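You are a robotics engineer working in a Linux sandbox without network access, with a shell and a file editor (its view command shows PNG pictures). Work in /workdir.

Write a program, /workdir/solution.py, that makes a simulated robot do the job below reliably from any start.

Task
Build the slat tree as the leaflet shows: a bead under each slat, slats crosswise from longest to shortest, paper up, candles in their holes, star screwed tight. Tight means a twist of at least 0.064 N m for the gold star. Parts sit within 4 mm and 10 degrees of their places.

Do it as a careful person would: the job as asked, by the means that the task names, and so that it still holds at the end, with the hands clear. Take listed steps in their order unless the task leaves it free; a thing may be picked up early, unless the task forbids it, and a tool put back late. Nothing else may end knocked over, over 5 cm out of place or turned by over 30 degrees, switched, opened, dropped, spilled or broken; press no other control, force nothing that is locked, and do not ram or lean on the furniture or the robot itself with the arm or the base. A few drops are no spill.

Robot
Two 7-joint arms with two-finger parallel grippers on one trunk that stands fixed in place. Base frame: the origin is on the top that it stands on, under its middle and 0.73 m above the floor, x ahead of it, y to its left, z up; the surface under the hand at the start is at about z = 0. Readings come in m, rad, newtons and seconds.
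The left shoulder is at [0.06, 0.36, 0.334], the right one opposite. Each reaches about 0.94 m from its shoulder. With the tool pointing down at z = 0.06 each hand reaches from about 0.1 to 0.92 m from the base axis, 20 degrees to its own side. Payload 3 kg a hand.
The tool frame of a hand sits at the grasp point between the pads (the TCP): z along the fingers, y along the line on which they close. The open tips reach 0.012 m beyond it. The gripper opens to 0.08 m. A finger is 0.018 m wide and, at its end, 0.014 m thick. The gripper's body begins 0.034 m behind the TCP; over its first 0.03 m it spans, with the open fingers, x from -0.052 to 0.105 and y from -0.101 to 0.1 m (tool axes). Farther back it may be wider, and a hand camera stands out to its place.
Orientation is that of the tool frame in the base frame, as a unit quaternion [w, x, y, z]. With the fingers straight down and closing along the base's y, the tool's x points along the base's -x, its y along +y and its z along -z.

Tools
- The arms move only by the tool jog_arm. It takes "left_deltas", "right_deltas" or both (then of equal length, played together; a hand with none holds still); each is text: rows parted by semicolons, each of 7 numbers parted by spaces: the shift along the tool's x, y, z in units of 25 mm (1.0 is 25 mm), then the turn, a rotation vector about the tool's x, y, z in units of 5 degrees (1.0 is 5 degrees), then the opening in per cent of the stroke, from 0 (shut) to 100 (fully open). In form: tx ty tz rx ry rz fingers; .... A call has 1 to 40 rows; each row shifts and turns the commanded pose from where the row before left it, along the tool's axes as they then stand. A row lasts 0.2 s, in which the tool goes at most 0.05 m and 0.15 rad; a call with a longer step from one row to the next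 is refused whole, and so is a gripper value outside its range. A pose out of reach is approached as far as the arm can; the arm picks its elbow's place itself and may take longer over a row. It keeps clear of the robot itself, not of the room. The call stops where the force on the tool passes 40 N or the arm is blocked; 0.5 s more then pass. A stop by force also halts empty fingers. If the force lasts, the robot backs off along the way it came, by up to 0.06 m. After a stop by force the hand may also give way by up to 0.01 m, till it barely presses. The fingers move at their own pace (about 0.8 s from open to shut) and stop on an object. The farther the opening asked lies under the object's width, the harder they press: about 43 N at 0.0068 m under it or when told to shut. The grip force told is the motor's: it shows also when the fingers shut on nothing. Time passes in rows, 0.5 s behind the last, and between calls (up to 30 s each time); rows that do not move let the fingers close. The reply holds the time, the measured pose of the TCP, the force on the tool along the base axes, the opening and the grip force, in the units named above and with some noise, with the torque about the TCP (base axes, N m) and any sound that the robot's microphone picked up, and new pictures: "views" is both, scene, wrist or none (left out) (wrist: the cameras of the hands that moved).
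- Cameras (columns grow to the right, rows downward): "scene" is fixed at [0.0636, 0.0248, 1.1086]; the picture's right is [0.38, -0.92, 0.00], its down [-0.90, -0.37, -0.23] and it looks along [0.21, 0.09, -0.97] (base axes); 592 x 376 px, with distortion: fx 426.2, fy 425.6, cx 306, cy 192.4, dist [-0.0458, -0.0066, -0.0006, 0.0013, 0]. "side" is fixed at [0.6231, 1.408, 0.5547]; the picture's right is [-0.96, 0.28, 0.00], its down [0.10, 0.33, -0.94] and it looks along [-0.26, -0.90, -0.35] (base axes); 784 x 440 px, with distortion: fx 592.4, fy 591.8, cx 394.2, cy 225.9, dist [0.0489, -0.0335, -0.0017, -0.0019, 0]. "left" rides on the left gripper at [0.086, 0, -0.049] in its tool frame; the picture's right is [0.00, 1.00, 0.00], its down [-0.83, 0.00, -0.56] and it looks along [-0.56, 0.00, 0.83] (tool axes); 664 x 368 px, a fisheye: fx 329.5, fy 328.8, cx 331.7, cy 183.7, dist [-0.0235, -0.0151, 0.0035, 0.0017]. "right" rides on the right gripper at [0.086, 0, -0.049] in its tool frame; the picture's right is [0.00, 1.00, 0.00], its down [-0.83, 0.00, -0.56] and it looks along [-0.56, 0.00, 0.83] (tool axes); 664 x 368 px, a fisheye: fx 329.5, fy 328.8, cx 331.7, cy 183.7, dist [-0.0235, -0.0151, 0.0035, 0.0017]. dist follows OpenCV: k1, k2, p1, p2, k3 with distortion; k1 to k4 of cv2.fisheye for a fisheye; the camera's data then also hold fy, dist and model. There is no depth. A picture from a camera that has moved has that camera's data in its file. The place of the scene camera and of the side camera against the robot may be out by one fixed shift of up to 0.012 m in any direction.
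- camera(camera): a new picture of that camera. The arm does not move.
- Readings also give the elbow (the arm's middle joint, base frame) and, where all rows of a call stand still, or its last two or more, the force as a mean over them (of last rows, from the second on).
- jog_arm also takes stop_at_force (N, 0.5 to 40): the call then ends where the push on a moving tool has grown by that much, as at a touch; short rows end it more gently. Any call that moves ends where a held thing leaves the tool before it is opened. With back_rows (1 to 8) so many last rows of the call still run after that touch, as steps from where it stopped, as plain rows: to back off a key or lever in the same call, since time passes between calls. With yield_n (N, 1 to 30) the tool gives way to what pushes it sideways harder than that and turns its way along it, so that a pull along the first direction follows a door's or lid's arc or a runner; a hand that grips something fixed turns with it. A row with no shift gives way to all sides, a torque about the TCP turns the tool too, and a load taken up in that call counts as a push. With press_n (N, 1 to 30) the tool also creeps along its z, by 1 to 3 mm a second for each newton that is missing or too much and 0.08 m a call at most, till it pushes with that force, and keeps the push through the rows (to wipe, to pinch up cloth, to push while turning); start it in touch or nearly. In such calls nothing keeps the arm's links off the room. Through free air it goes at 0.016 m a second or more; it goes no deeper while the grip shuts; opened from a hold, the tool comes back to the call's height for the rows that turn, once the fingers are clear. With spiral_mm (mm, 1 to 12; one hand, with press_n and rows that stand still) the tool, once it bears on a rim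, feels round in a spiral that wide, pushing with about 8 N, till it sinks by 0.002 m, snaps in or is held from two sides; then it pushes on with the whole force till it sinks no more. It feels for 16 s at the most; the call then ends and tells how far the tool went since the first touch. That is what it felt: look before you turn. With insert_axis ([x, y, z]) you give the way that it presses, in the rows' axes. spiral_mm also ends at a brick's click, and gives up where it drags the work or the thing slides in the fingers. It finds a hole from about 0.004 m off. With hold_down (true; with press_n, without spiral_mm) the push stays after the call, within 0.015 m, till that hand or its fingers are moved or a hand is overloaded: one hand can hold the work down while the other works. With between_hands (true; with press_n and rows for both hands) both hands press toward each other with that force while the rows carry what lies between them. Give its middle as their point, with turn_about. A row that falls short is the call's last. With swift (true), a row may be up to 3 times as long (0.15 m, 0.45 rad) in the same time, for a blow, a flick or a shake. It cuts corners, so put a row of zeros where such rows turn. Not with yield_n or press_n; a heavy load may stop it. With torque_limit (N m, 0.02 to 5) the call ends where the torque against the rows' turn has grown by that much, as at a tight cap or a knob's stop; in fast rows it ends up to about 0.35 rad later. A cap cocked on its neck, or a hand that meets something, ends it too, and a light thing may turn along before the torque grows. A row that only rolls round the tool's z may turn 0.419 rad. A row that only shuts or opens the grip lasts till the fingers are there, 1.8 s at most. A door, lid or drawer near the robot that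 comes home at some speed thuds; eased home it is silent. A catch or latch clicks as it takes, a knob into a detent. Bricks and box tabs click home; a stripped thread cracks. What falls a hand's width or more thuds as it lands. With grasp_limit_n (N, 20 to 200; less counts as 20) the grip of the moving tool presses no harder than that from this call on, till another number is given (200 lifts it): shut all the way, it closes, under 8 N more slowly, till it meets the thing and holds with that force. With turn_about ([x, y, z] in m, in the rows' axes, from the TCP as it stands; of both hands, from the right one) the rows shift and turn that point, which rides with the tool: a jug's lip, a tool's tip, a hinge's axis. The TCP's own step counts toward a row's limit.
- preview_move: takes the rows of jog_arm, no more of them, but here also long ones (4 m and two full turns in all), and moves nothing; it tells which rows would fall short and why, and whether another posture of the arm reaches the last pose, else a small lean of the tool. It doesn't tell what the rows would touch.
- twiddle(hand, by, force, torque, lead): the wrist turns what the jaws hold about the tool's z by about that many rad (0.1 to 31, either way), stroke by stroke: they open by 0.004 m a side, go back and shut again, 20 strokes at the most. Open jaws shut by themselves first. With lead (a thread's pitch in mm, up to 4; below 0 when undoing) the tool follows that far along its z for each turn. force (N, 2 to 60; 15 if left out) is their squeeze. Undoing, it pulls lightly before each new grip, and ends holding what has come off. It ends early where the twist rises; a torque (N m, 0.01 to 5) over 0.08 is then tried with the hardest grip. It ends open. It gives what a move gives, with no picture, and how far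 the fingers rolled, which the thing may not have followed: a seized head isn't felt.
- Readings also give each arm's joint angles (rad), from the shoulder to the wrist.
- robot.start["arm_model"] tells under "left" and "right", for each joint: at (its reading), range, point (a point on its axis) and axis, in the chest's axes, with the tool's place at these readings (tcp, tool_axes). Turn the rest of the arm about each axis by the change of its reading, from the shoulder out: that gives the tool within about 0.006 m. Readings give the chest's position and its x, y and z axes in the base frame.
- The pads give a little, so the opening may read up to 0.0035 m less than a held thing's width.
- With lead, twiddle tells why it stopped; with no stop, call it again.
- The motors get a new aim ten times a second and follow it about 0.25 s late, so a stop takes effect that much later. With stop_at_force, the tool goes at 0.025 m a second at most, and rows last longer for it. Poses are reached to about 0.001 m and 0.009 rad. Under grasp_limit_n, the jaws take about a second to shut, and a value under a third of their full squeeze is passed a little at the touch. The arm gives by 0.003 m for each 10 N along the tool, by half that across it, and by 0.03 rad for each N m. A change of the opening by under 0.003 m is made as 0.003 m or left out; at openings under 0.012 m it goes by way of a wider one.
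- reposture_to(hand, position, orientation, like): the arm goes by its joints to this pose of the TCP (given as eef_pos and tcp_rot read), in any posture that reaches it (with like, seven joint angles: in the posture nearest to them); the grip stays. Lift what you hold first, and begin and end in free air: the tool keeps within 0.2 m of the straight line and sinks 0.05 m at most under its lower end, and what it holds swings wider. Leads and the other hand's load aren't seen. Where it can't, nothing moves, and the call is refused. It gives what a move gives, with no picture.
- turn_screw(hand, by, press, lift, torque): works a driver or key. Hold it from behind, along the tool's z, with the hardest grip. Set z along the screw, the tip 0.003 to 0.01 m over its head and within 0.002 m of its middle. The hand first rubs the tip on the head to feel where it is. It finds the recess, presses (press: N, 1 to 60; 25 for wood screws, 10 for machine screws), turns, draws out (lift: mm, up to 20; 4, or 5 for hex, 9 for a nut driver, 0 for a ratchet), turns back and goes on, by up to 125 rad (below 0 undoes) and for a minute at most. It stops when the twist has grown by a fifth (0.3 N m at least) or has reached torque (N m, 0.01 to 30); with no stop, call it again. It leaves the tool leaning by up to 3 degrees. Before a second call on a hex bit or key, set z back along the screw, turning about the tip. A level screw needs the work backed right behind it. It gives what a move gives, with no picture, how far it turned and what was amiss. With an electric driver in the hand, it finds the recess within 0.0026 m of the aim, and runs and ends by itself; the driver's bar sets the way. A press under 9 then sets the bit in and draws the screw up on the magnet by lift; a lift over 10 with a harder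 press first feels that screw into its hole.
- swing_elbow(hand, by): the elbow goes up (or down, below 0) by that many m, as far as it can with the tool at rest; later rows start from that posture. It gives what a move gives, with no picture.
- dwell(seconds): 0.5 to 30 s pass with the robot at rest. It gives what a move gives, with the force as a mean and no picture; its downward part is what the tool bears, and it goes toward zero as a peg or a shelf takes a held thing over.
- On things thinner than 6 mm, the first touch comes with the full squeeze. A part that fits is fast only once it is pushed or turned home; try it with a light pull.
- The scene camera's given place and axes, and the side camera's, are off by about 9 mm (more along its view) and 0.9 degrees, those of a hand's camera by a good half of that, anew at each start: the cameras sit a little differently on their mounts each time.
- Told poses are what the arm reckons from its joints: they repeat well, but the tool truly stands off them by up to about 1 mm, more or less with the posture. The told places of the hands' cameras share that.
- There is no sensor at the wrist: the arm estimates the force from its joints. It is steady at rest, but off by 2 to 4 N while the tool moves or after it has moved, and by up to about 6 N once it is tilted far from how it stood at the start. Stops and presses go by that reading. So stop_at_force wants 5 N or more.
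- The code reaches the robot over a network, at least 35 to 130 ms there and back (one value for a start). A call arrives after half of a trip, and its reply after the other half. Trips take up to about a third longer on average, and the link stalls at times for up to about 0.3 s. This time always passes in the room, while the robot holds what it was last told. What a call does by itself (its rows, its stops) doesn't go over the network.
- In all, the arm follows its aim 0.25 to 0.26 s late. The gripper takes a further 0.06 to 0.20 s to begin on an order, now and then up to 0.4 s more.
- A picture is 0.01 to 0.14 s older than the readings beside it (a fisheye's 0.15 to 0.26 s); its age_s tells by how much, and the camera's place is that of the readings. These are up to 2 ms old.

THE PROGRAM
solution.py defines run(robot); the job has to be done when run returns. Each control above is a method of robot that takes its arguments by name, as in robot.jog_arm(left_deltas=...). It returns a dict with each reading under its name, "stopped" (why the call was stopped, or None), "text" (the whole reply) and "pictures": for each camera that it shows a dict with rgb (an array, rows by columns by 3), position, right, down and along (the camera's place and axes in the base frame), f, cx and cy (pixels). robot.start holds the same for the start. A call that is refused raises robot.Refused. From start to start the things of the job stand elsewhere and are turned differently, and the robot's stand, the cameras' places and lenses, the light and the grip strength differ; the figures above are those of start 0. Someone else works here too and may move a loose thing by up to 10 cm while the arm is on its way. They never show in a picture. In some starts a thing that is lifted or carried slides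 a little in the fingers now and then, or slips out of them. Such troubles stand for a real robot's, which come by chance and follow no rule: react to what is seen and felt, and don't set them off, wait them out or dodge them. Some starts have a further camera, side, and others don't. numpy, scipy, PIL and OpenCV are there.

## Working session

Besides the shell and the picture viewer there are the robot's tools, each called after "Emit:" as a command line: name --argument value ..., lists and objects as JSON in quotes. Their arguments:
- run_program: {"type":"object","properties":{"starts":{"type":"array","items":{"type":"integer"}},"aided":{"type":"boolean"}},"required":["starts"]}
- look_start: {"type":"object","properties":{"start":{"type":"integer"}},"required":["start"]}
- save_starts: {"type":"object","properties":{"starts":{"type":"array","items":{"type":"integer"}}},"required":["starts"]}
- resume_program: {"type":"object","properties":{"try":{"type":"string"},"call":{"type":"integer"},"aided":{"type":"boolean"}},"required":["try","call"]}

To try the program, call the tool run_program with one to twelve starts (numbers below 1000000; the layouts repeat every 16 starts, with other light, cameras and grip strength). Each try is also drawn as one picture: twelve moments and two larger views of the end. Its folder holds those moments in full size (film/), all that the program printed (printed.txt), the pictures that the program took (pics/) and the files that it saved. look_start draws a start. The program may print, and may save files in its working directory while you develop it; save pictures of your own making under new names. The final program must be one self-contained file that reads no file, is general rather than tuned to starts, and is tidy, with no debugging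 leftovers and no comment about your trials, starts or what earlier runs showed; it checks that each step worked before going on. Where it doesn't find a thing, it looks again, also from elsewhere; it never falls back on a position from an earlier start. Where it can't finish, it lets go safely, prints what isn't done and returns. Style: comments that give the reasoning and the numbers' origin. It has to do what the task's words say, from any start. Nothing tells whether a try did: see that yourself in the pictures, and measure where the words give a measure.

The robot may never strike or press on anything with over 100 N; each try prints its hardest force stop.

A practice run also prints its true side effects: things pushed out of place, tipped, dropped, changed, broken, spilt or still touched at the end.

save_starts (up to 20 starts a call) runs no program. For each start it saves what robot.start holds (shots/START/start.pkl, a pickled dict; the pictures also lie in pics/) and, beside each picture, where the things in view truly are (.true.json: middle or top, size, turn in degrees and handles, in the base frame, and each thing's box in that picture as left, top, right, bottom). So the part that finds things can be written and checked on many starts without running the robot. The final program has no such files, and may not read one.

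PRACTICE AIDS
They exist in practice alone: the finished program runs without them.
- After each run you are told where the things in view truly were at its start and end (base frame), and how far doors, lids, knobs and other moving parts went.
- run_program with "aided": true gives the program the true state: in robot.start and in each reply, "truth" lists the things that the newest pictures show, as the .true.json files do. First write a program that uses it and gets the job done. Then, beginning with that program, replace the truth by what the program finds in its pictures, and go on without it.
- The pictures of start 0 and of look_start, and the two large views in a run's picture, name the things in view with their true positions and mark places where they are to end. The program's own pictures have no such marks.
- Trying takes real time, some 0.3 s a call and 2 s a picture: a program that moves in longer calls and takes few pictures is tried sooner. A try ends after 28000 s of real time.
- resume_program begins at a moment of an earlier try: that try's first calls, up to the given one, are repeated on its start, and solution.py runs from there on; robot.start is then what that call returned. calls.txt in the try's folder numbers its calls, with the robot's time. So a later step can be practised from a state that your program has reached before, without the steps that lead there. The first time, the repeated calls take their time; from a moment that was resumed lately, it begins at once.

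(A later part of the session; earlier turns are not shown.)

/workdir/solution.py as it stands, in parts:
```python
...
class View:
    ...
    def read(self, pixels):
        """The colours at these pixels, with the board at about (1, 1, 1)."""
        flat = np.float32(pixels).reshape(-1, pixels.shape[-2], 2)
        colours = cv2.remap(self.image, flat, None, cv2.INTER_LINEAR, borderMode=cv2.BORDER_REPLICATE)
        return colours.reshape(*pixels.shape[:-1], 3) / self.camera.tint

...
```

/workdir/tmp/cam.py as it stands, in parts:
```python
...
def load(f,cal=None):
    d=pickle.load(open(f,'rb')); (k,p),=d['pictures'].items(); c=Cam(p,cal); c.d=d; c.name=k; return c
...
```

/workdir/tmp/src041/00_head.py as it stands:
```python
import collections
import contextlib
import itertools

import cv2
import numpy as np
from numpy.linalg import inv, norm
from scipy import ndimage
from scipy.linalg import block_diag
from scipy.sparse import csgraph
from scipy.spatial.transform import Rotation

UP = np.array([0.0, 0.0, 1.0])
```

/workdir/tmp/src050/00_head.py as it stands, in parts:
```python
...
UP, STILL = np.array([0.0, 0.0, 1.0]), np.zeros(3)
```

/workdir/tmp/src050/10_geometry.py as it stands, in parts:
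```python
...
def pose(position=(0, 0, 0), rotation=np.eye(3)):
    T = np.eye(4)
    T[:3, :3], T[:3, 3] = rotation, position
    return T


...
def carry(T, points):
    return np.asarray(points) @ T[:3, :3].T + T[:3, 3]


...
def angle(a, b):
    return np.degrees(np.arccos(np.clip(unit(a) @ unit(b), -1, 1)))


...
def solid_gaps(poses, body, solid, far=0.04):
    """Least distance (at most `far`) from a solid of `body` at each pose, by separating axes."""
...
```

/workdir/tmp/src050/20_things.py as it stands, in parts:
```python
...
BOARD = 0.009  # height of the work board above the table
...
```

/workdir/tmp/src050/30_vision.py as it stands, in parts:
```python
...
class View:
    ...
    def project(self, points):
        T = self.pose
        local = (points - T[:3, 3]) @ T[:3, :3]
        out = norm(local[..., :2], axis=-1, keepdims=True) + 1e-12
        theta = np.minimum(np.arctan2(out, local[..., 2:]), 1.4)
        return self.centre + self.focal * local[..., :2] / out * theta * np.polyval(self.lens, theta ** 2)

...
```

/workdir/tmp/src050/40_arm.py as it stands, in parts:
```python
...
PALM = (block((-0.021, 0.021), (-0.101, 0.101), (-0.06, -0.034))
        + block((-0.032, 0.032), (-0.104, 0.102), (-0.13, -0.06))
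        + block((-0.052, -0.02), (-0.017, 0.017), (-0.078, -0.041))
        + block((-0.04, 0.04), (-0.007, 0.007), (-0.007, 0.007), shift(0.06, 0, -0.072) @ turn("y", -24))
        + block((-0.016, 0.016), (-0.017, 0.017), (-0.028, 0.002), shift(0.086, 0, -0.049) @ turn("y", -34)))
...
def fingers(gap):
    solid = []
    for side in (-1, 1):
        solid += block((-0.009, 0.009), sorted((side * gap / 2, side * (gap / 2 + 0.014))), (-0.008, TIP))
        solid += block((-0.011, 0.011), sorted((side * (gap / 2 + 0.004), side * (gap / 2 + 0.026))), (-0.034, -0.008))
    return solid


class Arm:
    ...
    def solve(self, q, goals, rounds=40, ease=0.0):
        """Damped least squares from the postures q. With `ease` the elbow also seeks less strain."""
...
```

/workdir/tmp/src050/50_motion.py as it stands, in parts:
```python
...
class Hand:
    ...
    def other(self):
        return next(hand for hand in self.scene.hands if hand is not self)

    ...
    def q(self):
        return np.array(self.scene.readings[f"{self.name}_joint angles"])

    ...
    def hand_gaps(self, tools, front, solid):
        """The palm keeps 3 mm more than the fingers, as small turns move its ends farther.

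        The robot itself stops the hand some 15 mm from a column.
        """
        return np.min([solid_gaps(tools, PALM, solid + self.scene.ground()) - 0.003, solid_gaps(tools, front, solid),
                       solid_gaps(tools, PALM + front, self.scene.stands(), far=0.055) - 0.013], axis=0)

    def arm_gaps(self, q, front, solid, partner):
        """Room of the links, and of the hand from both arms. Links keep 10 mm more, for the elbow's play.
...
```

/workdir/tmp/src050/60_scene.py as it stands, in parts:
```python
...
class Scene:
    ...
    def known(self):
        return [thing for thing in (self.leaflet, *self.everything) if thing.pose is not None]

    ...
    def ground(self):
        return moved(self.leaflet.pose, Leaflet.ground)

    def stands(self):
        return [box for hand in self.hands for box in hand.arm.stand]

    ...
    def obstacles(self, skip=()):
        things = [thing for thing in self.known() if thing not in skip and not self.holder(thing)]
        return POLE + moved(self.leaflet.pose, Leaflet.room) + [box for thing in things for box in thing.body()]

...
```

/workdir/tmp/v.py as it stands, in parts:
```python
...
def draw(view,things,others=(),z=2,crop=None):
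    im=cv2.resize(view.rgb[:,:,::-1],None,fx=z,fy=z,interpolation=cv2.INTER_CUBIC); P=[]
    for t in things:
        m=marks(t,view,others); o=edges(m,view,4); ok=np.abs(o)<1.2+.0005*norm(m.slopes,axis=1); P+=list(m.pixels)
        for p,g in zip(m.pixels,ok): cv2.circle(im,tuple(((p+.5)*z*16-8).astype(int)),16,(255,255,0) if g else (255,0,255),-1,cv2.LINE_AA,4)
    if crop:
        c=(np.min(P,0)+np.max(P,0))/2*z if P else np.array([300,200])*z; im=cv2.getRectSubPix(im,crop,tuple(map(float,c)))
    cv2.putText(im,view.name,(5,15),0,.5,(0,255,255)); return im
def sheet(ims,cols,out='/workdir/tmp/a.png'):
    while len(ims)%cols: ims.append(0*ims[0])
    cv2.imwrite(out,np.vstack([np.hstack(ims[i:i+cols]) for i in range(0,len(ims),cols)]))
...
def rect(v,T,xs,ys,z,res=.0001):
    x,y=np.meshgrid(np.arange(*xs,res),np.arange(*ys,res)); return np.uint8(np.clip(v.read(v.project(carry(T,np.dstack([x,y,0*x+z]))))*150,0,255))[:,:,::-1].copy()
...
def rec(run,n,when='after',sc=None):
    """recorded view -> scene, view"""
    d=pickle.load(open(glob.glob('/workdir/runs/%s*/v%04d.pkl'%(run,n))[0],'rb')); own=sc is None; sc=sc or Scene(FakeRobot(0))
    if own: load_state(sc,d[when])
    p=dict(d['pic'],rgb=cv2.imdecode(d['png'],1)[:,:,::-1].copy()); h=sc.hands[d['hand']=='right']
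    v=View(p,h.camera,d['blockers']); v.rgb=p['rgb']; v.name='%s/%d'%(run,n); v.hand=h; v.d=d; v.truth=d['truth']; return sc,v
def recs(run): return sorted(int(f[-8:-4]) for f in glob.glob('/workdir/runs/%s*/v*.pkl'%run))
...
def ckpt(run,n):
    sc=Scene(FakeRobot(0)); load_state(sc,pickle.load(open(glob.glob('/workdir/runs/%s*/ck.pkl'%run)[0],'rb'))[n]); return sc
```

View /workdir/tmp/a.png

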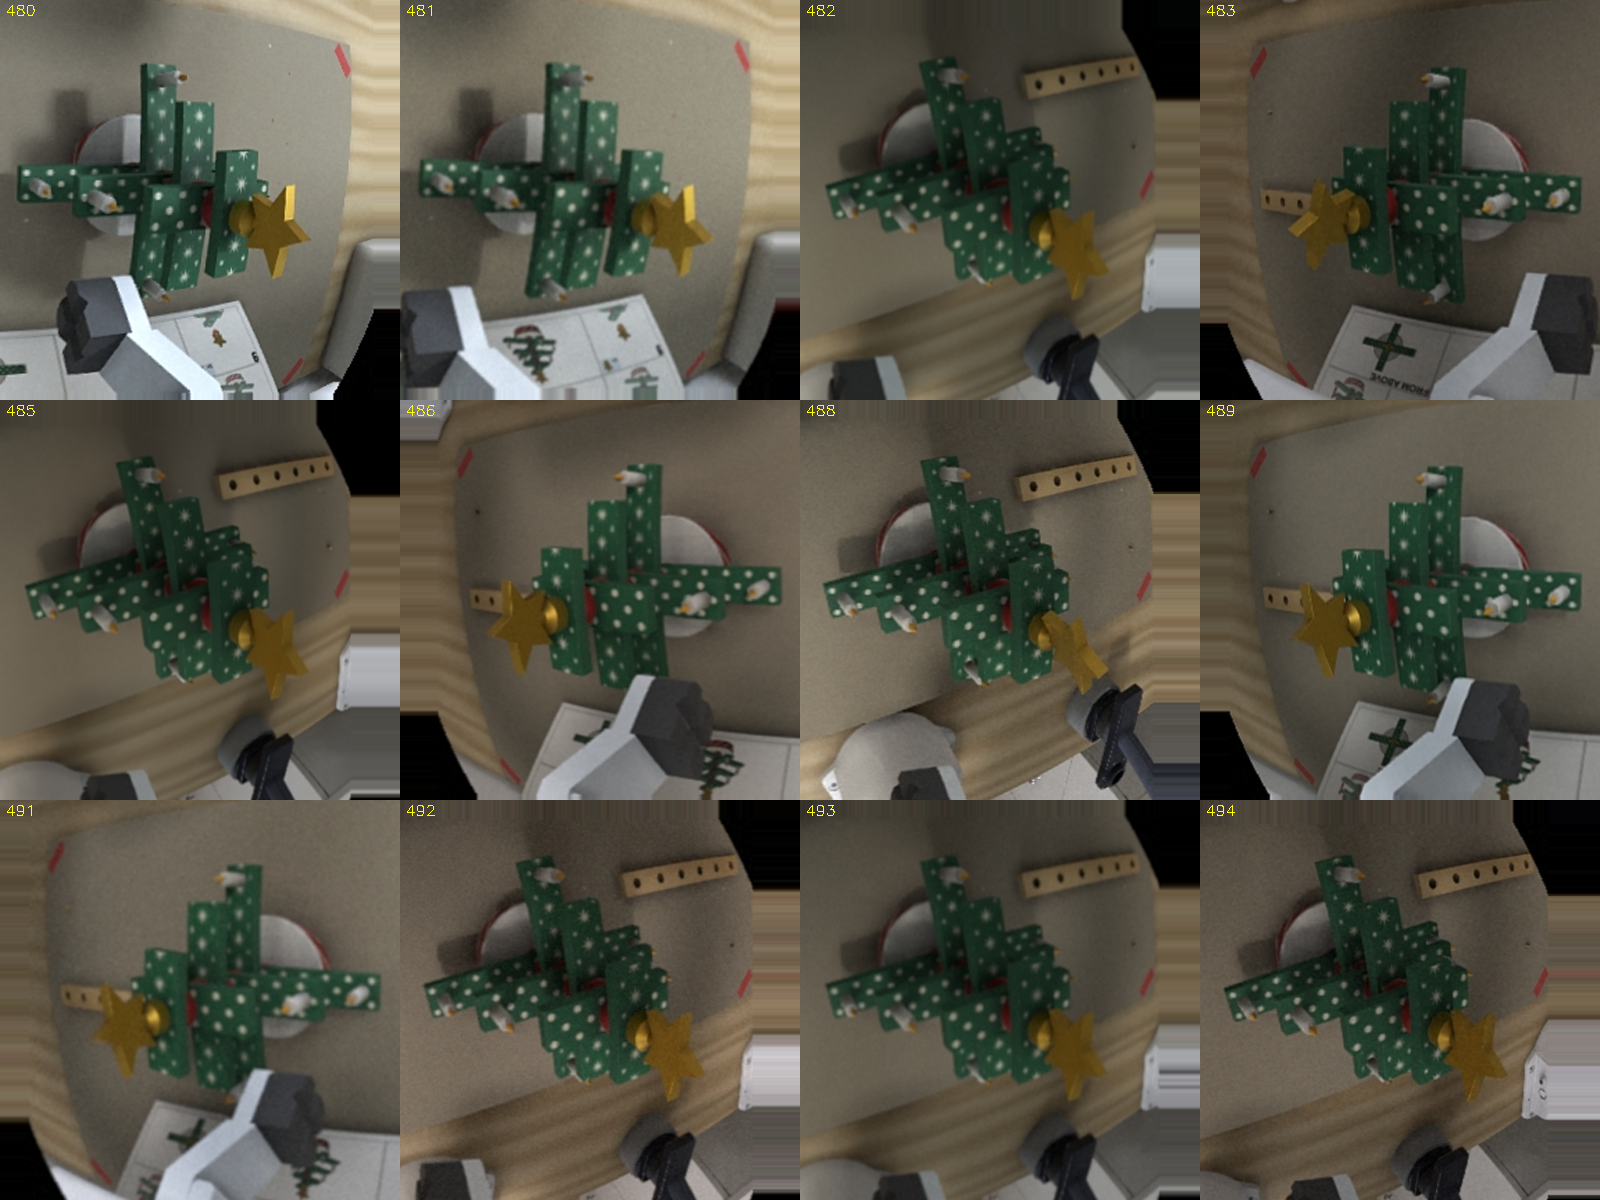

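```bash
cd /workdir && for s in runs/050_*; do echo "$(basename $s) $(grep -c 'pressed' $s/log.txt) presses: $(grep 'pressed' $s/log.txt | awk '{print $2}' | tr '\n' ' ') | placed: $(grep 'placed' $s/log.txt | tail -4 | grep -o ' h[-0-9.]*' | tr '\n' ' ') | $(grep ' star \[' $s/log.txt | tail -1 | grep -o 'star \[.*') | $(tail -1 $s/log.txt)"; done; sed -n 405,418p runs/050_start488/log.txt | cut -c1-170; sed -n 426,480p runs/050_start488/log.txt | grep "fit bead" | cut -c1-170
python - <<'EOF'
import ast,re,collections
s=open('/workdir/solution.py').read(); t=ast.parse(s)
names=set()
for n in ast.walk(t):
    if isinstance(n,(ast.FunctionDef,ast.ClassDef)): names.add(n.name)
    elif isinstance(n,ast.Name) and isinstance(n.ctx,ast.Store): names.add(n.id)
    elif isinstance(n,ast.Attribute) and isinstance(n.ctx,ast.Store): names.add(n.attr)
    elif isinstance(n,ast.alias): names.add(n.asname or n.name)
used=set()
for n in ast.walk(t):
    if isinstance(n,ast.Name) and isinstance(n.ctx,ast.Load): used.add(n.id)
    elif isinstance(n,ast.Attribute) and isinstance(n.ctx,ast.Load): used.add(n.attr)
print('unused',names-used)
for f in ast.walk(t):
    if isinstance(f,ast.FunctionDef):
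        L={n.id for n in ast.walk(f) if isinstance(n,ast.Name) and isinstance(n.ctx,ast.Load)}
        S={n.id for n in ast.walk(f) if isinstance(n,ast.Name) and isinstance(n.ctx,ast.Store)}|{a.arg for a in f.args.args}
        u=S-L-{'_','self'}
        if u: print(f.name,u)
EOF
```

```text
050_start480 6 presses: -0.3 -0.1 -0.2 -0.2 0.7 0.7  | placed:  h-0.1  h-17.4  h14.4  h0.7  | star [ -0.2  -0.1 200.1] h-179 | END real 3352 cpu 175 calls 760
050_start481 6 presses: -0.4 0.3 1.1 -0.5 0.7 -0.2  | placed:  h-8.6  h-36.4  h13.3  h-1.5  | star [ -0.1  -0.1 200.4] h12 | END real 3814 cpu 255 calls 872
050_start482 6 presses: 0.5 0.3 -0.4 0.8 1.0 -0.2  | placed:  h-1.3  h-16.2  h13.1  h-1.4  | star [  0.2  -0.2 201. ] h175 | END real 3071 cpu 144 calls 751
050_start483 6 presses: -0.6 -0.2 -0.4 0.2 0.3 0.7  | placed:  h-2.3  h-24.7  h12.1  h-2.2  | star [  0.1   0.1 200.3] h159 | END real 3142 cpu 272 calls 776
050_start485 6 presses: 0.9 -0.1 -0.0 -0.4 -0.1 0.7  | placed:  h-1.8  h-23.7  h14.2  h-0.8  | star [ -0.1  -0.2 200.1] h174 | END real 3416 cpu 181 calls 886
050_start486 6 presses: -0.2 1.0 -0.2 0.4 -0.2 -0.3  | placed:  h-5.2  h-18.2  h12.9  h-1.6  | star [ -0.   -0.1 200.7] h-179 | END real 3536 cpu 260 calls 846
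050_start488 6 presses: -0.5 0.7 0.4 -0.2 -0.1 0.3  | placed:  h172.3  h150.6  h-167.0  h178.6  | star [ -0.1   0.1 199.8] h-165 | END real 3844 cpu 320 calls 882
050_start489 6 presses: -0.4 0.2 0.4 -0.5 0.3 1.0  | placed:  h-10.3  h-36.1  h12.3  h-2.2  | star [ -0.3  -0.3 201.2] h12 | END real 3589 cpu 272 calls 887
050_start491 6 presses: -0.2 0.3 -0.1 -0.2 0.4 -1.0  | placed:  h-5.5  h-20.8  h13.1  h-1.7  | star [  0.2   0.1 200.5] h-168 | END real 3890 cpu 242 calls 860
050_start492 6 presses: -0.3 1.0 -0.5 -0.4 0.2 -0.1  | placed:  h-0.9  h-22.0  h13.5  h-0.9  | star [  0.3  -0.2 200.6] h173 | END real 3096 cpu 163 calls 767
050_start493 6 presses: 0.0 0.0 -0.0 0.3 -0.0 0.6  | placed:  h-0.2  h-16.4  h13.4  h-1.2  | star [ -0.1  -0.2 200. ] h173 | END real 3247 cpu 146 calls 760
050_start494 6 presses: 0.1 -0.3 -0.1 -0.1 0.6 -0.2  | placed:  h-0.2  h-22.4  h15.5  h0.4  | star [ -0.2  -0.1 200.3] h168 | END real 3504 cpu 166 calls 795
   #231 jog_ l t=465 [319.8 279.5 199.4] F [ 0.4 -0.4  1.3] Tz -0.08 gap 42.5  
   #232 jog_ l t=468 [317.8 233.2 248.5] F [ 0.4  1.4 -0.1] Tz -0.06 gap 42.5  
       off [-0.4 -0.7 -0.2] 0.1 roll -56
   #234 camera left
     tree 1 0.88/0.23 [309.5 279.3   9.1] h-0.9 tilt 0.06 
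     fit 140 mm slat True 0.94/0.29 [309.4 279.2 146.2] h-1.3 
STEP 8 0 call 234 t=469 real 734 cpu 101
     way bead 1.5s right cost 4.7 grasp 0.0 lean 0 yaw -19
   #235 repo l t=473 [131.8 695.3 401. ] F [ 1.1 -1.2 -1.2] Tz 0.03 gap 42.5  
   #236 repo l t=476 [-239.2  740.2  419.6] F [1.1 0.3 0. ] Tz 0.04 gap 42.5  
   #237 repo r t=479 [ 499.9 -321.5  560. ] F [-0.5  0.   0.2] Tz 0.07 gap 42.8  
   #238 repo r t=481 [ 222.6 -105.    82.1] F [ 0.2 -0.4 -1.2] Tz -0.01 gap 42.8  
   #240 camera right
     fit bead True 0.98/1.00 [ 223.9 -103.6   14.2] h66.1 
     fit bead True 0.98/4.26 [ 284.1 -168.6   13.4] h-10.5 
     fit bead True 0.98/4.67 [ 220.8 -103.5   16.5] h78.7 
     fit bead True 0.98/1.00 [ 285.4 -168.3   11.5] h-8.6 
unused {'_', 'run'}
tops {'ahead'}
tops {'ahead'}
```

```bash
cd /workdir && cat src/00_head.py src/50_motion.py
```

```text
"""Builds the slat tree: beads and slats on the rod, candles in their holes, the star screwed tight.

The hand cameras find each thing by fitting its outlines to the edges in their pictures. Grips and
arm postures are then searched in a model of the things, the room and both arms. Each step ends with
a look at its result; if that is amiss, everything is looked at anew and the job goes on from there.
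Lengths are in metres and angles in degrees, except the joints', which are in radians.
"""

import collections
import contextlib
import copy
import itertools

import cv2
import numpy as np
from numpy.linalg import inv, norm
from scipy import ndimage
from scipy.linalg import block_diag
from scipy.sparse import csgraph
from scipy.spatial.transform import Rotation

UP, STILL = np.array([0.0, 0.0, 1.0]), np.zeros(3)


# ---------------------------------------------------------------------------------------------
# Moving a hand clear of everything known
# ---------------------------------------------------------------------------------------------

class Trouble(Exception):
    """A step didn't work. The job looks at things anew and tries it again."""


# The scene camera's pole stands between the arms, with a bracket that reaches forward.
POLE = (drum(0.05, (0, 0.06)) + block((-0.03, 0.03), (-0.03, 0.03), (0, 1.1))
        + block((0, 0.065), (-0.035, 0.035), (0.05, 0.2)))
CAMERA = shift(0.086, 0, -0.049) @ turn("y", -34)  # in the tool frame; it looks along its z
SPARE = 0.013  # the fingers open this much wider than what they take or let go
Reach = collections.namedtuple("Reach", "cost index tool high posture")


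class Hand:
    def __init__(self, name, scene):
        self.name, self.scene = name, scene
        self.arm = Arm(name, scene.robot.start)
        self.opening = 0.08
        self.load, self.grip, self.width = None, None, 0.0  # the thing held, its pose in the tool frame, its width
        self.camera = Camera(np.eye(4), np.array([1.08, 1, 0.84]))
        self.side = np.sign(self.arm.shoulder[1])
        self.bias, self.sightings = np.zeros(3), 0.1 * np.eye(6, 7)  # the TCP reading's error, and the equations for it
        self.failures = np.zeros((0, 7))  # postures from which a step went wrong
        self.bumps = np.zeros((0, 3))  # where the TCP was heading when the arm met something unknown
        # Where it waits while the other hand works: high up, and on the open side also swung out.
        rest = shift(-0.24, 0.74, 0.42) @ downward(128) if name == "left" else shift(0.4, -0.33, 0.54) @ downward()
        self.rest = self.arm.postures(rest[None])[0][0, 0]

    @property
    def other(self):
        return next(hand for hand in self.scene.hands if hand is not self)

    @property
    def q(self):
        return np.array(self.scene.readings[f"{self.name}_joint angles"])

    @property
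    def gap(self):
        return self.scene.readings[f"{self.name}_finger_gap"]

    @property
    def pose(self):
        rotation = Rotation.from_quat(np.roll(self.scene.readings[f"{self.name}_tcp_rot"], -1))
        return pose(self.scene.readings[f"{self.name}_eef_pos"] + self.bias, rotation.as_matrix())

    @property
    def roll(self):
        """Degrees that the wrist stands from the middle of its range, counted the way that tightens a screw."""
        sense = np.sign(self.arm.axes[6] @ self.arm.tool[:3, 2])
        return sense * np.degrees(self.q[6] - (self.arm.low[6] + self.arm.high[6]) / 2)

    @property
    def grasp(self):
        return Grasp(0, inv(self.grip), self.width)

    def front(self):
        """The fingers as they stand, with what they hold."""
        return fingers(self.gap) + (moved(self.grip, self.load.solid) if self.load else [])

    def shape(self):
        return moved(self.pose, PALM + self.front())

    def reconcile(self, picture):
        """The TCP reads a steady millimetre off from where the camera's told place puts it.

        Least squares part that error, which is fixed in the room, from the mount's, which turns with the tool.
        """
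        off = picture["position"] - carry(self.pose, CAMERA[:3, 3]) + self.bias
        self.sightings = np.r_[self.sightings, np.c_[np.eye(3), self.pose[:3, :3], off]]
        self.bias = np.linalg.lstsq(self.sightings[:, :6], self.sightings[:, 6], rcond=None)[0][:3]

    def view(self, picture):
        blockers = POLE + moved(self.pose, fingers(self.gap)) + moved(self.other.pose, PALM + fingers(self.other.gap))
        for hand in self.scene.hands:
            links = zip(hand.arm.balls(hand.q[None])[0], hand.arm.radii, hand.arm.link)
            blockers += hand.arm.stand + [(pose(centre), np.full(3, 0.9 * radius)) for centre, radius, link in links
                                          if hand is not self or link < 4]
        return View(picture, self.camera, blockers)

    def look(self):
        """A picture may be 0.26 s old, so the hand rests first."""
        self.scene.call("dwell", seconds=0.5)
        picture = self.scene.robot.camera(camera=self.name)["pictures"][self.name]
        self.reconcile(picture)
        return self.view(picture)

    def look_at(self, target, distance, yaw, lean, avoid=()):
        """A picture of the target from about that side, or None if the arm can't get there."""
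        changes = list(itertools.product((0, 20, -20, 40, -40), (0, 10, -10)))
        cameras = [downward(yaw + a, lean + b) @ CAMERA for a, b in changes]
        tools = np.array([pose(target - distance * T[:3, 2], T[:3, :3]) @ inv(CAMERA) for T in cameras])
        solid = self.scene.obstacles() + self.other.shape() + list(avoid)
        costs = [abs(a) / 20 + abs(b) / 10 for a, b in changes]
        reach = next(self.reaches(tools, costs, self.front(), STILL, solid, self.other.q), None)
        if not reach or not self.travel(reach.posture):
            return None
        view = self.look()
        view.blockers += moved(self.pose, self.front())
        return view

    # ----- clearances -----

    def hand_gaps(self, tools, front, solid):
        """The palm keeps 3 mm more than the fingers, as small turns move its ends farther.

        The robot itself stops the hand some 15 mm from a column.
        """
        return np.min([solid_gaps(tools, PALM, solid + self.scene.ground()) - 0.003, solid_gaps(tools, front, solid),
                       solid_gaps(tools, PALM + front, self.scene.stands(), far=0.055) - 0.013], axis=0)

    def arm_gaps(self, q, front, solid, partner):
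        """Room of the links, and of the hand from both arms. Links keep 10 mm more, for the elbow's play.

        The robot itself stops some 25 mm from the other arm's shoulder and upper arm.
        """
        arm, other = self.arm, self.other.arm
        balls, tools, outer = arm.balls(q), arm.tools(q), arm.link >= 4
        solid = solid + self.scene.ground() + other.stand + moved(other.tools(partner[None])[0], PALM)
        gaps = [ball_gaps(balls[:, arm.link > 0], arm.radii[arm.link > 0], solid) - 0.01,
                ball_gaps(balls[:, outer], arm.radii[outer], arm.stand) - 0.01]
        others = np.broadcast_to(other.balls(partner[None]), balls.shape)
        for own, centres, radii in ((outer, balls[:, arm.link < 2], arm.radii[arm.link < 2]),
                                    (arm.link > 0, others, other.radii + 0.03 * (other.link < 2))):
            between = norm(balls[:, own, None] - centres[:, None], axis=-1) - arm.radii[own, None] - radii
            local = np.einsum("nbi,nij->nbj", centres - tools[:, None, :3, 3], tools[:, :3, :3])
            gaps += [between.min(axis=(1, 2)) - 0.01, ball_gaps(local, radii, PALM + front) - 0.01]
        return np.min(gaps, axis=0)

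    def reaches(self, tools, costs, front, rise, solid, partner=None):
        """Ways to stand at one of `tools` and move straight by `rise` from there, roughly best first."""
        partner = self.other.rest if partner is None else partner
        costs, shares, swings = np.array(costs), (0, 0.15, 0.35, 0.65, 1), (0.0, 0.7, -0.7, 1.4, -1.4)
        lines = np.repeat(tools[None], len(shares), axis=0)
        lines[..., :3, 3] += np.reshape(shares, (-1, 1, 1)) * rise
        left = np.nonzero(solid_gaps(tools, front, self.scene.ground(), far=0.002) > 0.0005)[0]
        left, found = left[np.argsort(costs[left], kind="stable")], []
        for first in range(0, len(left), 48):
            batch = left[first:first + 48]
            while found and found[0].cost < costs[batch[0]] + 6:  # an easy way costs about 3 more than its tool pose
                yield found.pop(0)
            room = np.ones(len(batch))
            for line in lines:
                room = np.minimum(room, self.hand_gaps(line[batch], front, solid))
                batch, room = batch[room > 0.001], room[room > 0.001]
            if not len(batch):
                continue
            q, good = self.arm.postures(tools[batch], swings)
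            solved = np.nonzero(good)[0]
            q, index, room = q[good], batch[solved], room[solved]
            if not len(q):
                continue
            cost = costs[index] + 0.012 / (room + 0.002) + self.arm.strain(q)[0]
            room = self.arm_gaps(q, front, solid, partner)
            for line in lines[2::2]:
                q, good = self.arm.solve(q, line[index], rounds=8)
                room = np.minimum(room, np.where(good, self.arm_gaps(q, front, solid, partner), -1))
            cost += 0.03 / (np.abs(room) + 0.01) + self.arm.strain(q)[0] + 0.15 * np.abs(q - self.q).max(axis=1)
            failures = (np.abs(q[:, None] - self.failures).max(axis=-1) < 0.3).sum(axis=1)
            found += [Reach(cost[i] + 4 * failures[i], index[i], tools[index[i]], lines[-1, index[i]], q[i])
                      for i in np.nonzero((room > 0) & (failures < 3))[0]]
            found.sort(key=lambda reach: reach.cost)
        yield from found

    def over(self, point, rise=0.0):
        """The best way to stand straight over a point with room for the wrist to roll, or None."""
        tools = np.array([pose(point) @ downward(yaw) for yaw in range(0, 360, 90)])
        return next(self.reaches(tools, np.zeros(4), SWEEP, rise * UP, self.scene.obstacles(self.scene.tree())), None)

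    def roomiest(self, steps):
        """Of some short steps in the tool's axes, the one that leaves the arm the most room."""
        q, good = self.arm.solve(np.array([self.q] * len(steps)), self.pose @ steps)
        return steps[np.argmax(good + self.path_gaps(q) - 0.01 * self.arm.strain(q)[0])]

    def failed(self, posture, text):
        """The trouble to raise. Other postures are then preferred, so that the next try goes differently."""
        self.failures = np.r_[self.failures, [posture]]
        return Trouble(text)

    # ----- long moves, by the joints -----

    def path_gaps(self, q):
        front, solid, tools = self.front(), self.scene.obstacles(), self.arm.tools(q)
        solid = solid + self.other.shape()
        return np.min([self.hand_gaps(tools, front, solid), self.arm_gaps(q, front, solid, self.other.q),
                       solid_gaps(tools, front, self.scene.ground()),
                       norm(tools[:, None, :3, 3] - self.bumps, axis=-1).min(axis=1, initial=1) - 0.08], axis=0)

    def route(self, goal, margin, detours, banned):
        """The quickest chain of joint-space lines that keeps the margin, by raised postures and random detours."""
        ends = np.array([self.q, goal])
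        tools = self.arm.tools(ends)
        seeds, vias, random = [], [], np.random.default_rng(detours)
        for q, tool in zip(ends, tools):
            outward = unit((tool[:3, 3] - self.arm.shoulder) * [1, 1, 0])
            for height, out in itertools.product((0.0, 0.2, 0.31, 0.38), (0, 0.1, -0.1)):
                seeds.append(q)
                vias.append(pose(out * outward + UP * max(height - tool[2, 3], 0.02)) @ tool)
        for share in random.uniform(-0.5, 1.5, detours).clip(0, 1):
            seeds.append(ends[0] + share * (ends[1] - ends[0]))
            away = random.normal(size=3) * random.choice((0.03, 0.08, 0.15))
            vias.append(shift(*away[:2], abs(away[2])) @ self.arm.tools(seeds[-1][None])[0])
        eases = 0.15 * (np.arange(len(vias)) % 2)[:, None]
        vias, good = self.arm.solve(np.array(seeds), np.array(vias), rounds=15, ease=eases)
        between = np.linspace(*ends, 7)
        # High up, near and far, on bearings between the ends', with their rolls or one between.
        middle = np.array([(q[0] + q[2], raised, 0, bent, 0, wrist, roll)
                           for q in between for roll in (q[6], *ends[:, 6])
                           for raised, bent, wrist in ((-0.24, 2.11, 1.27), (-0.69, 2.53, 1.3))])
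        nodes = np.concatenate([ends, vias[good], np.clip(middle, self.arm.low + 0.1, self.arm.high - 0.1)])
        room = self.path_gaps(nodes)

        def needed(points):  # less near the two ends, which may well lie close to things
            away = norm(points[:, None] - tools[:, :3, 3], axis=-1)
            return np.minimum(margin, (room[:2] - 0.004 + 3 * margin * away).min(axis=1))

        def free(a, b):
            q = np.linspace(a, b, 4 + int(np.abs(b - a).max() / 0.04))
            points = self.arm.tools(q)[:, :3, 3]
            straight = np.linspace(points[0], points[-1], len(q))
            return (norm(points - straight, axis=1).max() < 0.16 and points[:, 2].min() > straight[:, 2].min() - 0.03
                    and (self.path_gaps(q) >= needed(points)).all())

        nodes = nodes[room >= needed(self.arm.tools(nodes)[:, :3, 3])]
        times = 0.8 + 1.4 * np.abs(nodes[:, None] - nodes).max(axis=-1)  # seconds that reposture_to takes
        for refused in banned:
            alike = np.abs(nodes - refused).max(axis=1) < 0.05
            times[0, alike] = times[alike, 0] = np.inf
        checked = set()
        while True:
            before = csgraph.dijkstra(times, indices=1, return_predecessors=True, directed=False)[1]
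            if before[0] < 0:
                return None
            chain = [0]
            while chain[-1] != 1:
                chain.append(before[chain[-1]])
            for a, b in zip(chain, chain[1:]):
                if (a, b) not in checked and not free(nodes[a], nodes[b]):
                    times[a, b] = times[b, a] = np.inf
                    break
                checked.add((a, b))
            else:
                return nodes[chain[1:]]

    def reposture(self, q):
        tool = self.arm.tools(q[None])[0]
        stopped = self.scene.call("reposture_to", hand=self.name, position=tool[:3, 3].tolist(), like=q.tolist(),
                                  orientation=np.roll(Rotation.from_matrix(tool[:3, :3]).as_quat(), 1).tolist())
        self.follow()
        if stopped:
            at = self.pose[:3, 3]
            self.bumps = np.r_[self.bumps, [at + 0.03 * unit(tool[:3, 3] - at)]]
            raise Trouble(f"the {self.name} arm was stopped on its way: {stopped}")

    def edge_toward(self, q):
        """Goes up to 0.2 rad of the way to a posture by rows, which need less room than reposture_to asks for."""
        share = min(0.2 / np.abs(q - self.q).max(), 1)
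        line = self.arm.tools(np.linspace(self.q, self.q + share * (q - self.q), 4))
        self.move(*(self.pose @ inv(line[0]) @ line[1:]), stop_at_force=15)

    def travel(self, goal):
        """Goes to a posture, and tells whether there was a free way. What the robot refuses is tried another way."""
        banned = []
        for attempt in range(12):
            if np.abs(goal - self.q).max() < 0.003:
                return True
            efforts = ((0.035, 0), (0.02, 0), (0.015, 40), (0.008, 100), (0.006, 400))  # margins and detours
            routes = (self.route(goal, *effort, banned) for effort in efforts)
            chain = next((chain for chain in routes if chain is not None), None)
            if chain is None:
                break
            try:
                for q in chain:
                    self.reposture(q)
                return True
            except self.scene.robot.Refused:
                banned.append(q)
                if attempt % 4 == 3:
                    self.edge_toward(q)
                    banned = []
        self.failures = np.r_[self.failures, [goal]]
        return False

    def go(self, goal):
        if not self.travel(goal):
            raise Trouble(f"no free way for the {self.name} arm")

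    def park(self):
        """If the other hand bars the way, that one goes first."""
        if np.abs(self.q - self.rest).max() > 0.15 and not self.travel(self.rest):
            self.other.go(self.other.rest)
            self.go(self.rest)

    # ----- short moves, in straight lines -----

    def rows(self, goals, step, degrees):
        rows, at = [], self.pose
        for goal in goals:
            start, count = at, int(max(np.divide(apart(at, goal), (step, degrees)))) + 1
            for share in np.arange(1, count + 1) / count:
                local = inv(at) @ blend(start, goal, share)
                rows.append([*local[:3, 3] / 0.025, *np.degrees(rotvec(local)) / 5])
                at = at @ local
        percent = 100 * self.opening / 0.08
        return "; ".join(" ".join(f"{value:.5f}" for value in [*row, percent]) for row in rows or [[0] * 6])

    def move(self, *goals, step=0.015, degrees=8, **options):
        """Straight through the goals, so far in each row. With options that end it at a touch, tells if they did."""
        deltas = {f"{self.name}_deltas": self.rows(goals, step, degrees)}
        stopped = self.scene.call("jog_arm", views="none", **deltas, **options)
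        self.follow()
        if goals and not options and (stopped or apart(self.pose, goals[-1])[0] > 0.005):
            raise self.failed(self.q, f"the {self.name} hand fell short: {stopped or 'out of reach'}")
        return stopped

    def spin(self, by, axis, rate=8, **options):
        """Rolls by so many degrees, `rate` in a row, about the upright line through the point `axis`."""
        pivot, tool = pose(axis), self.pose
        turns = np.linspace(0, by, int(abs(by) / rate) + 2)[1:]
        if "press_n" in options:  # a push takes about a second to build up
            turns = np.r_[np.zeros(4), turns]
        return self.move(*(pivot @ turn("z", -a) @ inv(pivot) @ tool for a in turns), degrees=rate + 0.1, **options)

    def set_fingers(self, opening):
        if opening != self.opening:
            self.opening = opening
            self.move()

    def follow(self):
        """What the hand holds goes with it, unless it has left the fingers."""
        if self.load:
            self.load.pose = self.pose @ self.grip
            if self.gap < 0.004 or "left the tool" in (self.scene.readings["stopped"] or ""):
                lost, self.load.pose, self.load = self.load, None, None
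                raise Trouble(f"the {lost.name} slipped out of the fingers")

    def take(self, thing, grasp):
        """Shuts the fingers, and tells by their gap whether they have it; the pads give by up to 3.5 mm."""
        self.set_fingers(0.0)
        if not grasp.width - 0.004 < self.gap < grasp.width + 0.002:
            self.set_fingers(grasp.width + SPARE)
            return False
        off = inv(self.pose) @ thing.pose @ grasp.tool
        centred = twist(np.r_[off[:3, 3], rotvec(off)] * [1, 0, 1, 0, 1, 0])  # the pads square it between them
        self.load, self.grip, self.width = thing, centred @ inv(grasp.tool), grasp.width
        return True

    def lift(self, high):
        """Toward `high`, as far as what the hand holds stays clear of the arm's column."""
        line = np.array([blend(self.pose, high, share) for share in np.linspace(0.2, 1, 9)])
        clear = np.minimum.accumulate(solid_gaps(line, self.front(), self.arm.stand) > 0.008)
        self.move(line[max(clear.sum() - 1, 0)])

    def release(self, spare=SPARE):
        self.load = None
        self.set_fingers(self.width + spare)

    def let_go(self, rise, spare=SPARE):
        if self.load:
            self.release(spare)
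        self.move(shift(z=rise) @ self.pose, stop_at_force=20)  # if it falls short, the next long move finds a way out
```

```bash
cd /workdir && grep -n "STEP 10 0" -A16 runs/050_start488/log.txt | grep -v "   off" | cut -c1-170; grep -h "STOP" runs/050_*/log.txt | sed 's/.*stop_=/stop_=/' | cut -c1-110 | sed 's/row [0-9]*//' | sort | uniq -c; grep "^242\|^ *242" runs/050_start488/calls.txt | cut -c1-300; cat > tmp/t1.py <<'EOF'
exec(open('/workdir/tmp/v.py').read())
sc,v=rec('050_start488',240); h=v.hand
print(h.q,h.arm.low,h.arm.high)
T=pose((.2242,-.1023,.0303),h.pose[:3,:3]); q,ok=h.arm.solve(h.q[None],T[None]); print(q)
print('hand',h.hand_gaps(T[None],fingers(.043),sc.obstacles())*1000,'palm',solid_gaps(T[None],PALM,sc.obstacles()+sc.ground()+sc.stands(),far=.1)*1000,'arm',h.arm_gaps(q,fingers(.043),sc.obstacles(),h.other.q)*1000)
for t in sc.known(): 
    if norm(t.place-T[:3,3])<.15: print(t.name,t.place*1000)
sheet([draw(v,[t for t in sc.known() if norm(t.place-T[:3,3])<.15])],1)
EOF
python tmp/t1.py
```

```text
537:STEP 10 0 call 325 t=700 real 1026 cpu 177
538-     way bead 4.4s right cost 4.8 grasp 0.0 lean 0 yaw 40
539-   #326 repo r t=704 [313.1 196.5 265.8] F [ 0.6  1.7 -0.5] Tz 0.08 gap 42.5  
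540-   #327 repo r t=706 [ 222.  -102.4   82.6] F [-0.9  0.7  0.5] Tz 0.03 gap 42.5  
541-   #329 camera right
542-     fit bead True 0.98/1.00 [ 223.1 -101.7   14.5] h85.9 
543-   #330 jog_ r t=708 [ 224.  -100.6   82.1] F [-0.5 -0.1  0.1] Tz 0.10 gap 42.5  
545-   #331 jog_ r t=713 [ 224.2 -100.6   22.3] F [-0.1  0.1 -0.5] Tz 0.04 gap 42.5 stop_=10  
547-   #332 jog_ r t=715 [ 224.2 -100.6   22.2] F [-0.2  0.  -0.5] Tz 0.06 gap 29.2  
548-   #333 jog_ r t=716 [ 224.3 -100.2   82.1] F [ 0.2 -0.1 -1. ] Tz -0.13 gap 29.2  
550-   #334 repo r t=719 [272.5 187.7 266.2] F [-0.9  0.4 -1. ] Tz -0.01 gap 29.2  
551-   #335 repo r t=721 [308.5 281.2 245.9] F [0.  0.5 0.4] Tz -0.13 gap 29.2  
552-   #336 jog_ r t=722 [353.3 280.1 245.7] F [-1.  -0.1 -0.3] Tz -0.01 gap 29.2  
      1    #133 jog_ l t=268 [239.1 588.5  85.4] F [ 1.1 -0.3 -0.9] Tz 0.29 gap 0.0 STOP stopped in  (left hand):
      1    #268 repo l t=502 [424.2 446.2 163.5] F [-0.8 -0.1 -0.5] Tz 0.01 gap 0.0 STOP stopped (left hand): the held
      1    #526 jog_ l t=1020 [167.9  27.1  73.7] F [-0.3 -2.2 -1.6] Tz -0.16 gap 0.0 STOP stopped in  (left hand
      2 stop_=10 STOP stopped in  (left hand): the force on the tool changed by as much as was asked; the comman
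      4 stop_=10 STOP stopped in  (right hand): the force on the tool changed by as much as was asked; the comma
      8 stop_=5 STOP stopped in  (left hand): the force on the tool changed by as much as was asked; the commande
      3 stop_=5 STOP stopped in  (right hand): the force on the tool changed by as much as was asked; the command
      8 stop_=6 STOP stopped in  (left hand): the force on the tool changed by as much as was asked; the command
      2 stop_=6 STOP stopped in  (left hand): the force on the tool changed by as much as was asked; the commande
      9 stop_=6 STOP stopped in  (right hand): the force on the tool changed by as much as was asked; the comman
      1 stop_=6 STOP stopped in  (right hand): the force on the tool changed by as much as was asked; the command
242 488.5 s jog_arm
[ 0.5  -0.05  0.55  3.01  0.14  0.17  1.23] [-2.86 -1.73 -2.86  0.75 -2.86 -0.58 -3.65] [2.86 1.73 2.86 3.04 2.86 3.12 2.08]
[[ 0.95  0.23 -0.06  2.94 -0.41 -0.03  1.63]]
hand [4.43] palm [40.26] arm [73.74]
bead [ 284.16 -167.91   14.03]
bead [ 222.32 -103.24   16.49]
candle [352.31 -91.49  10.31]
candle [352.13 -49.76  10.18]
```

View /workdir/tmp/a.png

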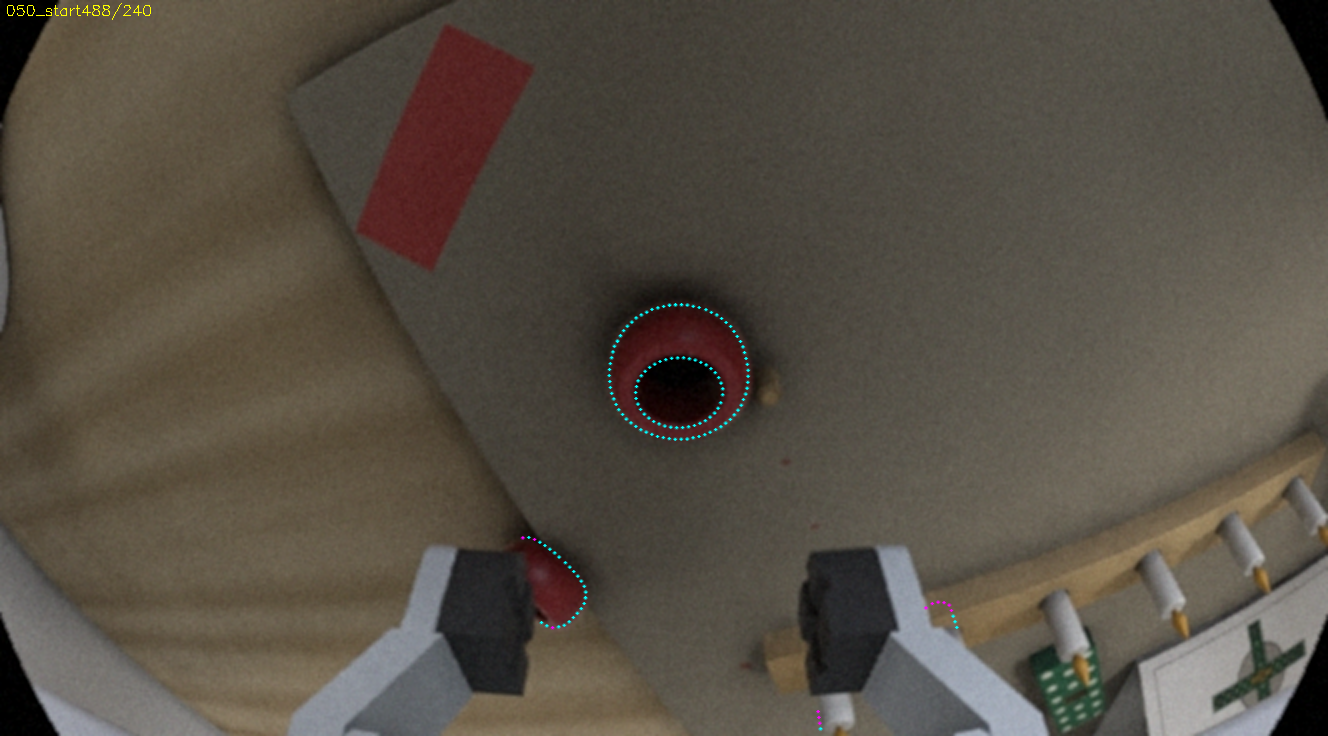

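```bash
cd /workdir; cat > tmp/t2.py <<'EOF'
exec(open('/workdir/tmp/v.py').read())
sc,v=rec('050_start488',240)
from scipy.optimize import least_squares
p=least_squares(lambda x:v.project(np.array([[x[0],x[1],BOARD+.009]]))[0]-[769/2,395/2],[.22,-.08]).x
L=carry(inv(sc.leaflet.pose),(*p,BOARD)); print(p,L*1000)
ims=[]
for d in sorted(glob.glob('/workdir/runs/050_*')):
    run=d.split('/')[-1]; ck=pickle.load(open(d+'/ck.pkl','rb')); s0=ckpt(run,min(ck))
    print(run,'star',carry(inv(s0.leaflet.pose),s0.star.place)*1000,'tilt %.0f'%angle(s0.star.pose[:3,2],UP))
    best=None
    for n in recs(run)[-8:]:
        sc,v=rec(run,n); c=carry(sc.leaflet.pose,L); q=v.project(c[None])[0]; dd=norm(q-[332,150])
        if best is None or dd<best[0]: best=(dd,v,sc)
    _,v,sc=best
    ims.append(rect(v,sc.leaflet.pose,(L[0]-.05,L[0]+.0499),(L[1]-.05,L[1]+.0499),0,.0004))
sheet(ims,6)
EOF
python tmp/t2.py; grep -B3 -A2 "stop_=10 STOP" runs/050_*/log.txt | grep -v "   off" | cut -c10-150
```

```text
[ 0.23 -0.09] [-244.88 -364.43   -0.46]
050_start480 star [ -18.05 -353.39   13.55] tilt 98
050_start481 star [ -46.6  -430.53   13.94] tilt 96
050_start482 star [-282.95 -436.98   12.33] tilt 102
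050_start483 star [-293.91  -44.64   12.44] tilt 96
050_start485 star [-146.8  -126.15   13.35] tilt 96
050_start486 star [  -6.1  -282.21   12.83] tilt 96
050_start488 star [-328.45 -142.33   13.57] tilt 107
050_start489 star [-356.37 -284.83    0.61] tilt 90
050_start491 star [-359.76 -253.13    4.92] tilt 90
050_start492 star [-182.31 -397.99   12.26] tilt 97
050_start493 star [-336.72 -305.26   13.63] tilt 97
050_start494 star [ -75.98 -481.82    1.21] tilt 86
start485/log.txt-     fit bead True 0.98/1.00 [ 319.5 -266.3   12.8] h-4.6 
start485/log.txt-   #405 jog_ r t=744 [ 324.1 -273.    76.2] F [1.  0.6 0. ] Tz 0.00 gap 43.3  
start485/log.txt:   #406 jog_ r t=750 [ 319.1 -271.5   17.8] F [ 0.8 -0.2  0.9] Tz 0.29 gap 43.3 stop_=10 STOP stopped in row 25 (right hand)
start485/log.txt-   #407 jog_ r t=752 [ 319.1 -271.5   17.8] F [ 0.6 -0.4  0.4] Tz 0.28 gap 28.9  

start486/log.txt-     fit bead True 0.98/1.00 [136.4 -65.4  12.9] h12.2 
start486/log.txt-   #246 jog_ r t=523 [137.1 -66.9  81. ] F [-0.2  0.5  0.1] Tz -0.03 gap 43.0  
start486/log.txt:   #247 jog_ r t=529 [137.5 -66.7  21.9] F [-0.5 -0.2  2.3] Tz -0.05 gap 43.0 stop_=10 STOP stopped in row 24 (right hand): 
start486/log.txt-   #248 jog_ r t=530 [137.6 -66.7  21.9] F [-0.7 -0.2  1.8] Tz -0.06 gap 29.2  

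start486/log.txt-     fit bead True 0.98/1.00 [ 231.6 -221.7   11.4] h-3.7 
start486/log.txt-   #327 jog_ l t=673 [ 241.  -226.9   77.2] F [0.  0.4 0.3] Tz -0.02 gap 43.2  
start486/log.txt:   #328 jog_ l t=679 [ 234.1 -225.8   19.4] F [0.7 0.7 0.8] Tz -0.03 gap 43.2 stop_=10 STOP stopped in row 24 (left hand): t
start486/log.txt-   #329 jog_ l t=680 [ 234.  -225.8   19.4] F [0.5 0.8 0.5] Tz -0.03 gap 29.2  

start488/log.txt-     fit bead True 0.98/1.00 [ 223.9 -103.6   14.2] h66.1 
start488/log.txt-   #241 jog_ r t=483 [ 224.3 -103.    82.2] F [-0.5  0.  -0.1] Tz -0.06 gap 42.8  
start488/log.txt:   #242 jog_ r t=488 [ 224.2 -102.3   30.3] F [-0.2  0.1  0.5] Tz -0.01 gap 42.8 stop_=10 STOP stopped in row 24 (right hand
start488/log.txt-   #243 jog_ r t=490 [ 224.8 -103.8   81.5] F [-0.4 -0.2  0.3] Tz -0.06 gap 42.8  

start489/log.txt-     fit star True 0.96/1.00 [172.1 -24.1  14. ] h-6.3 
start489/log.txt-   #580 jog_ r t=1131 [166.4 -57.9  77.4] F [-0.1 -1.8  0.1] Tz -0.05 gap 74.1  
start489/log.txt:   #581 jog_ r t=1137 [165.2 -55.2  15.7] F [-0.5 -1.1  0.9] Tz -0.10 gap 74.1 stop_=10 STOP stopped in row 25 (right hand):
start489/log.txt-   #582 jog_ r t=1138 [165.2 -55.3  15.6] F [-0.5 -0.9 -0.1] Tz -0.10 gap 61.7  

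start492/log.txt-     fit bead True 0.98/1.00 [ 185.1 -167.    14.4] h-12.1 
start492/log.txt-   #230 jog_ l t=450 [ 184.1 -168.1   80.9] F [ 0.4 -1.5  0.3] Tz -0.03 gap 43.2  
start492/log.txt:   #231 jog_ l t=456 [ 184.  -169.1   21.9] F [0.3 0.8 2.6] Tz -0.15 gap 43.2 stop_=10 STOP stopped in row 25 (left hand): t
start492/log.txt-   #232 jog_ l t=458 [ 183.9 -169.1   21.9] F [0.5 0.4 0.9] Tz -0.16 gap 29.0  
```

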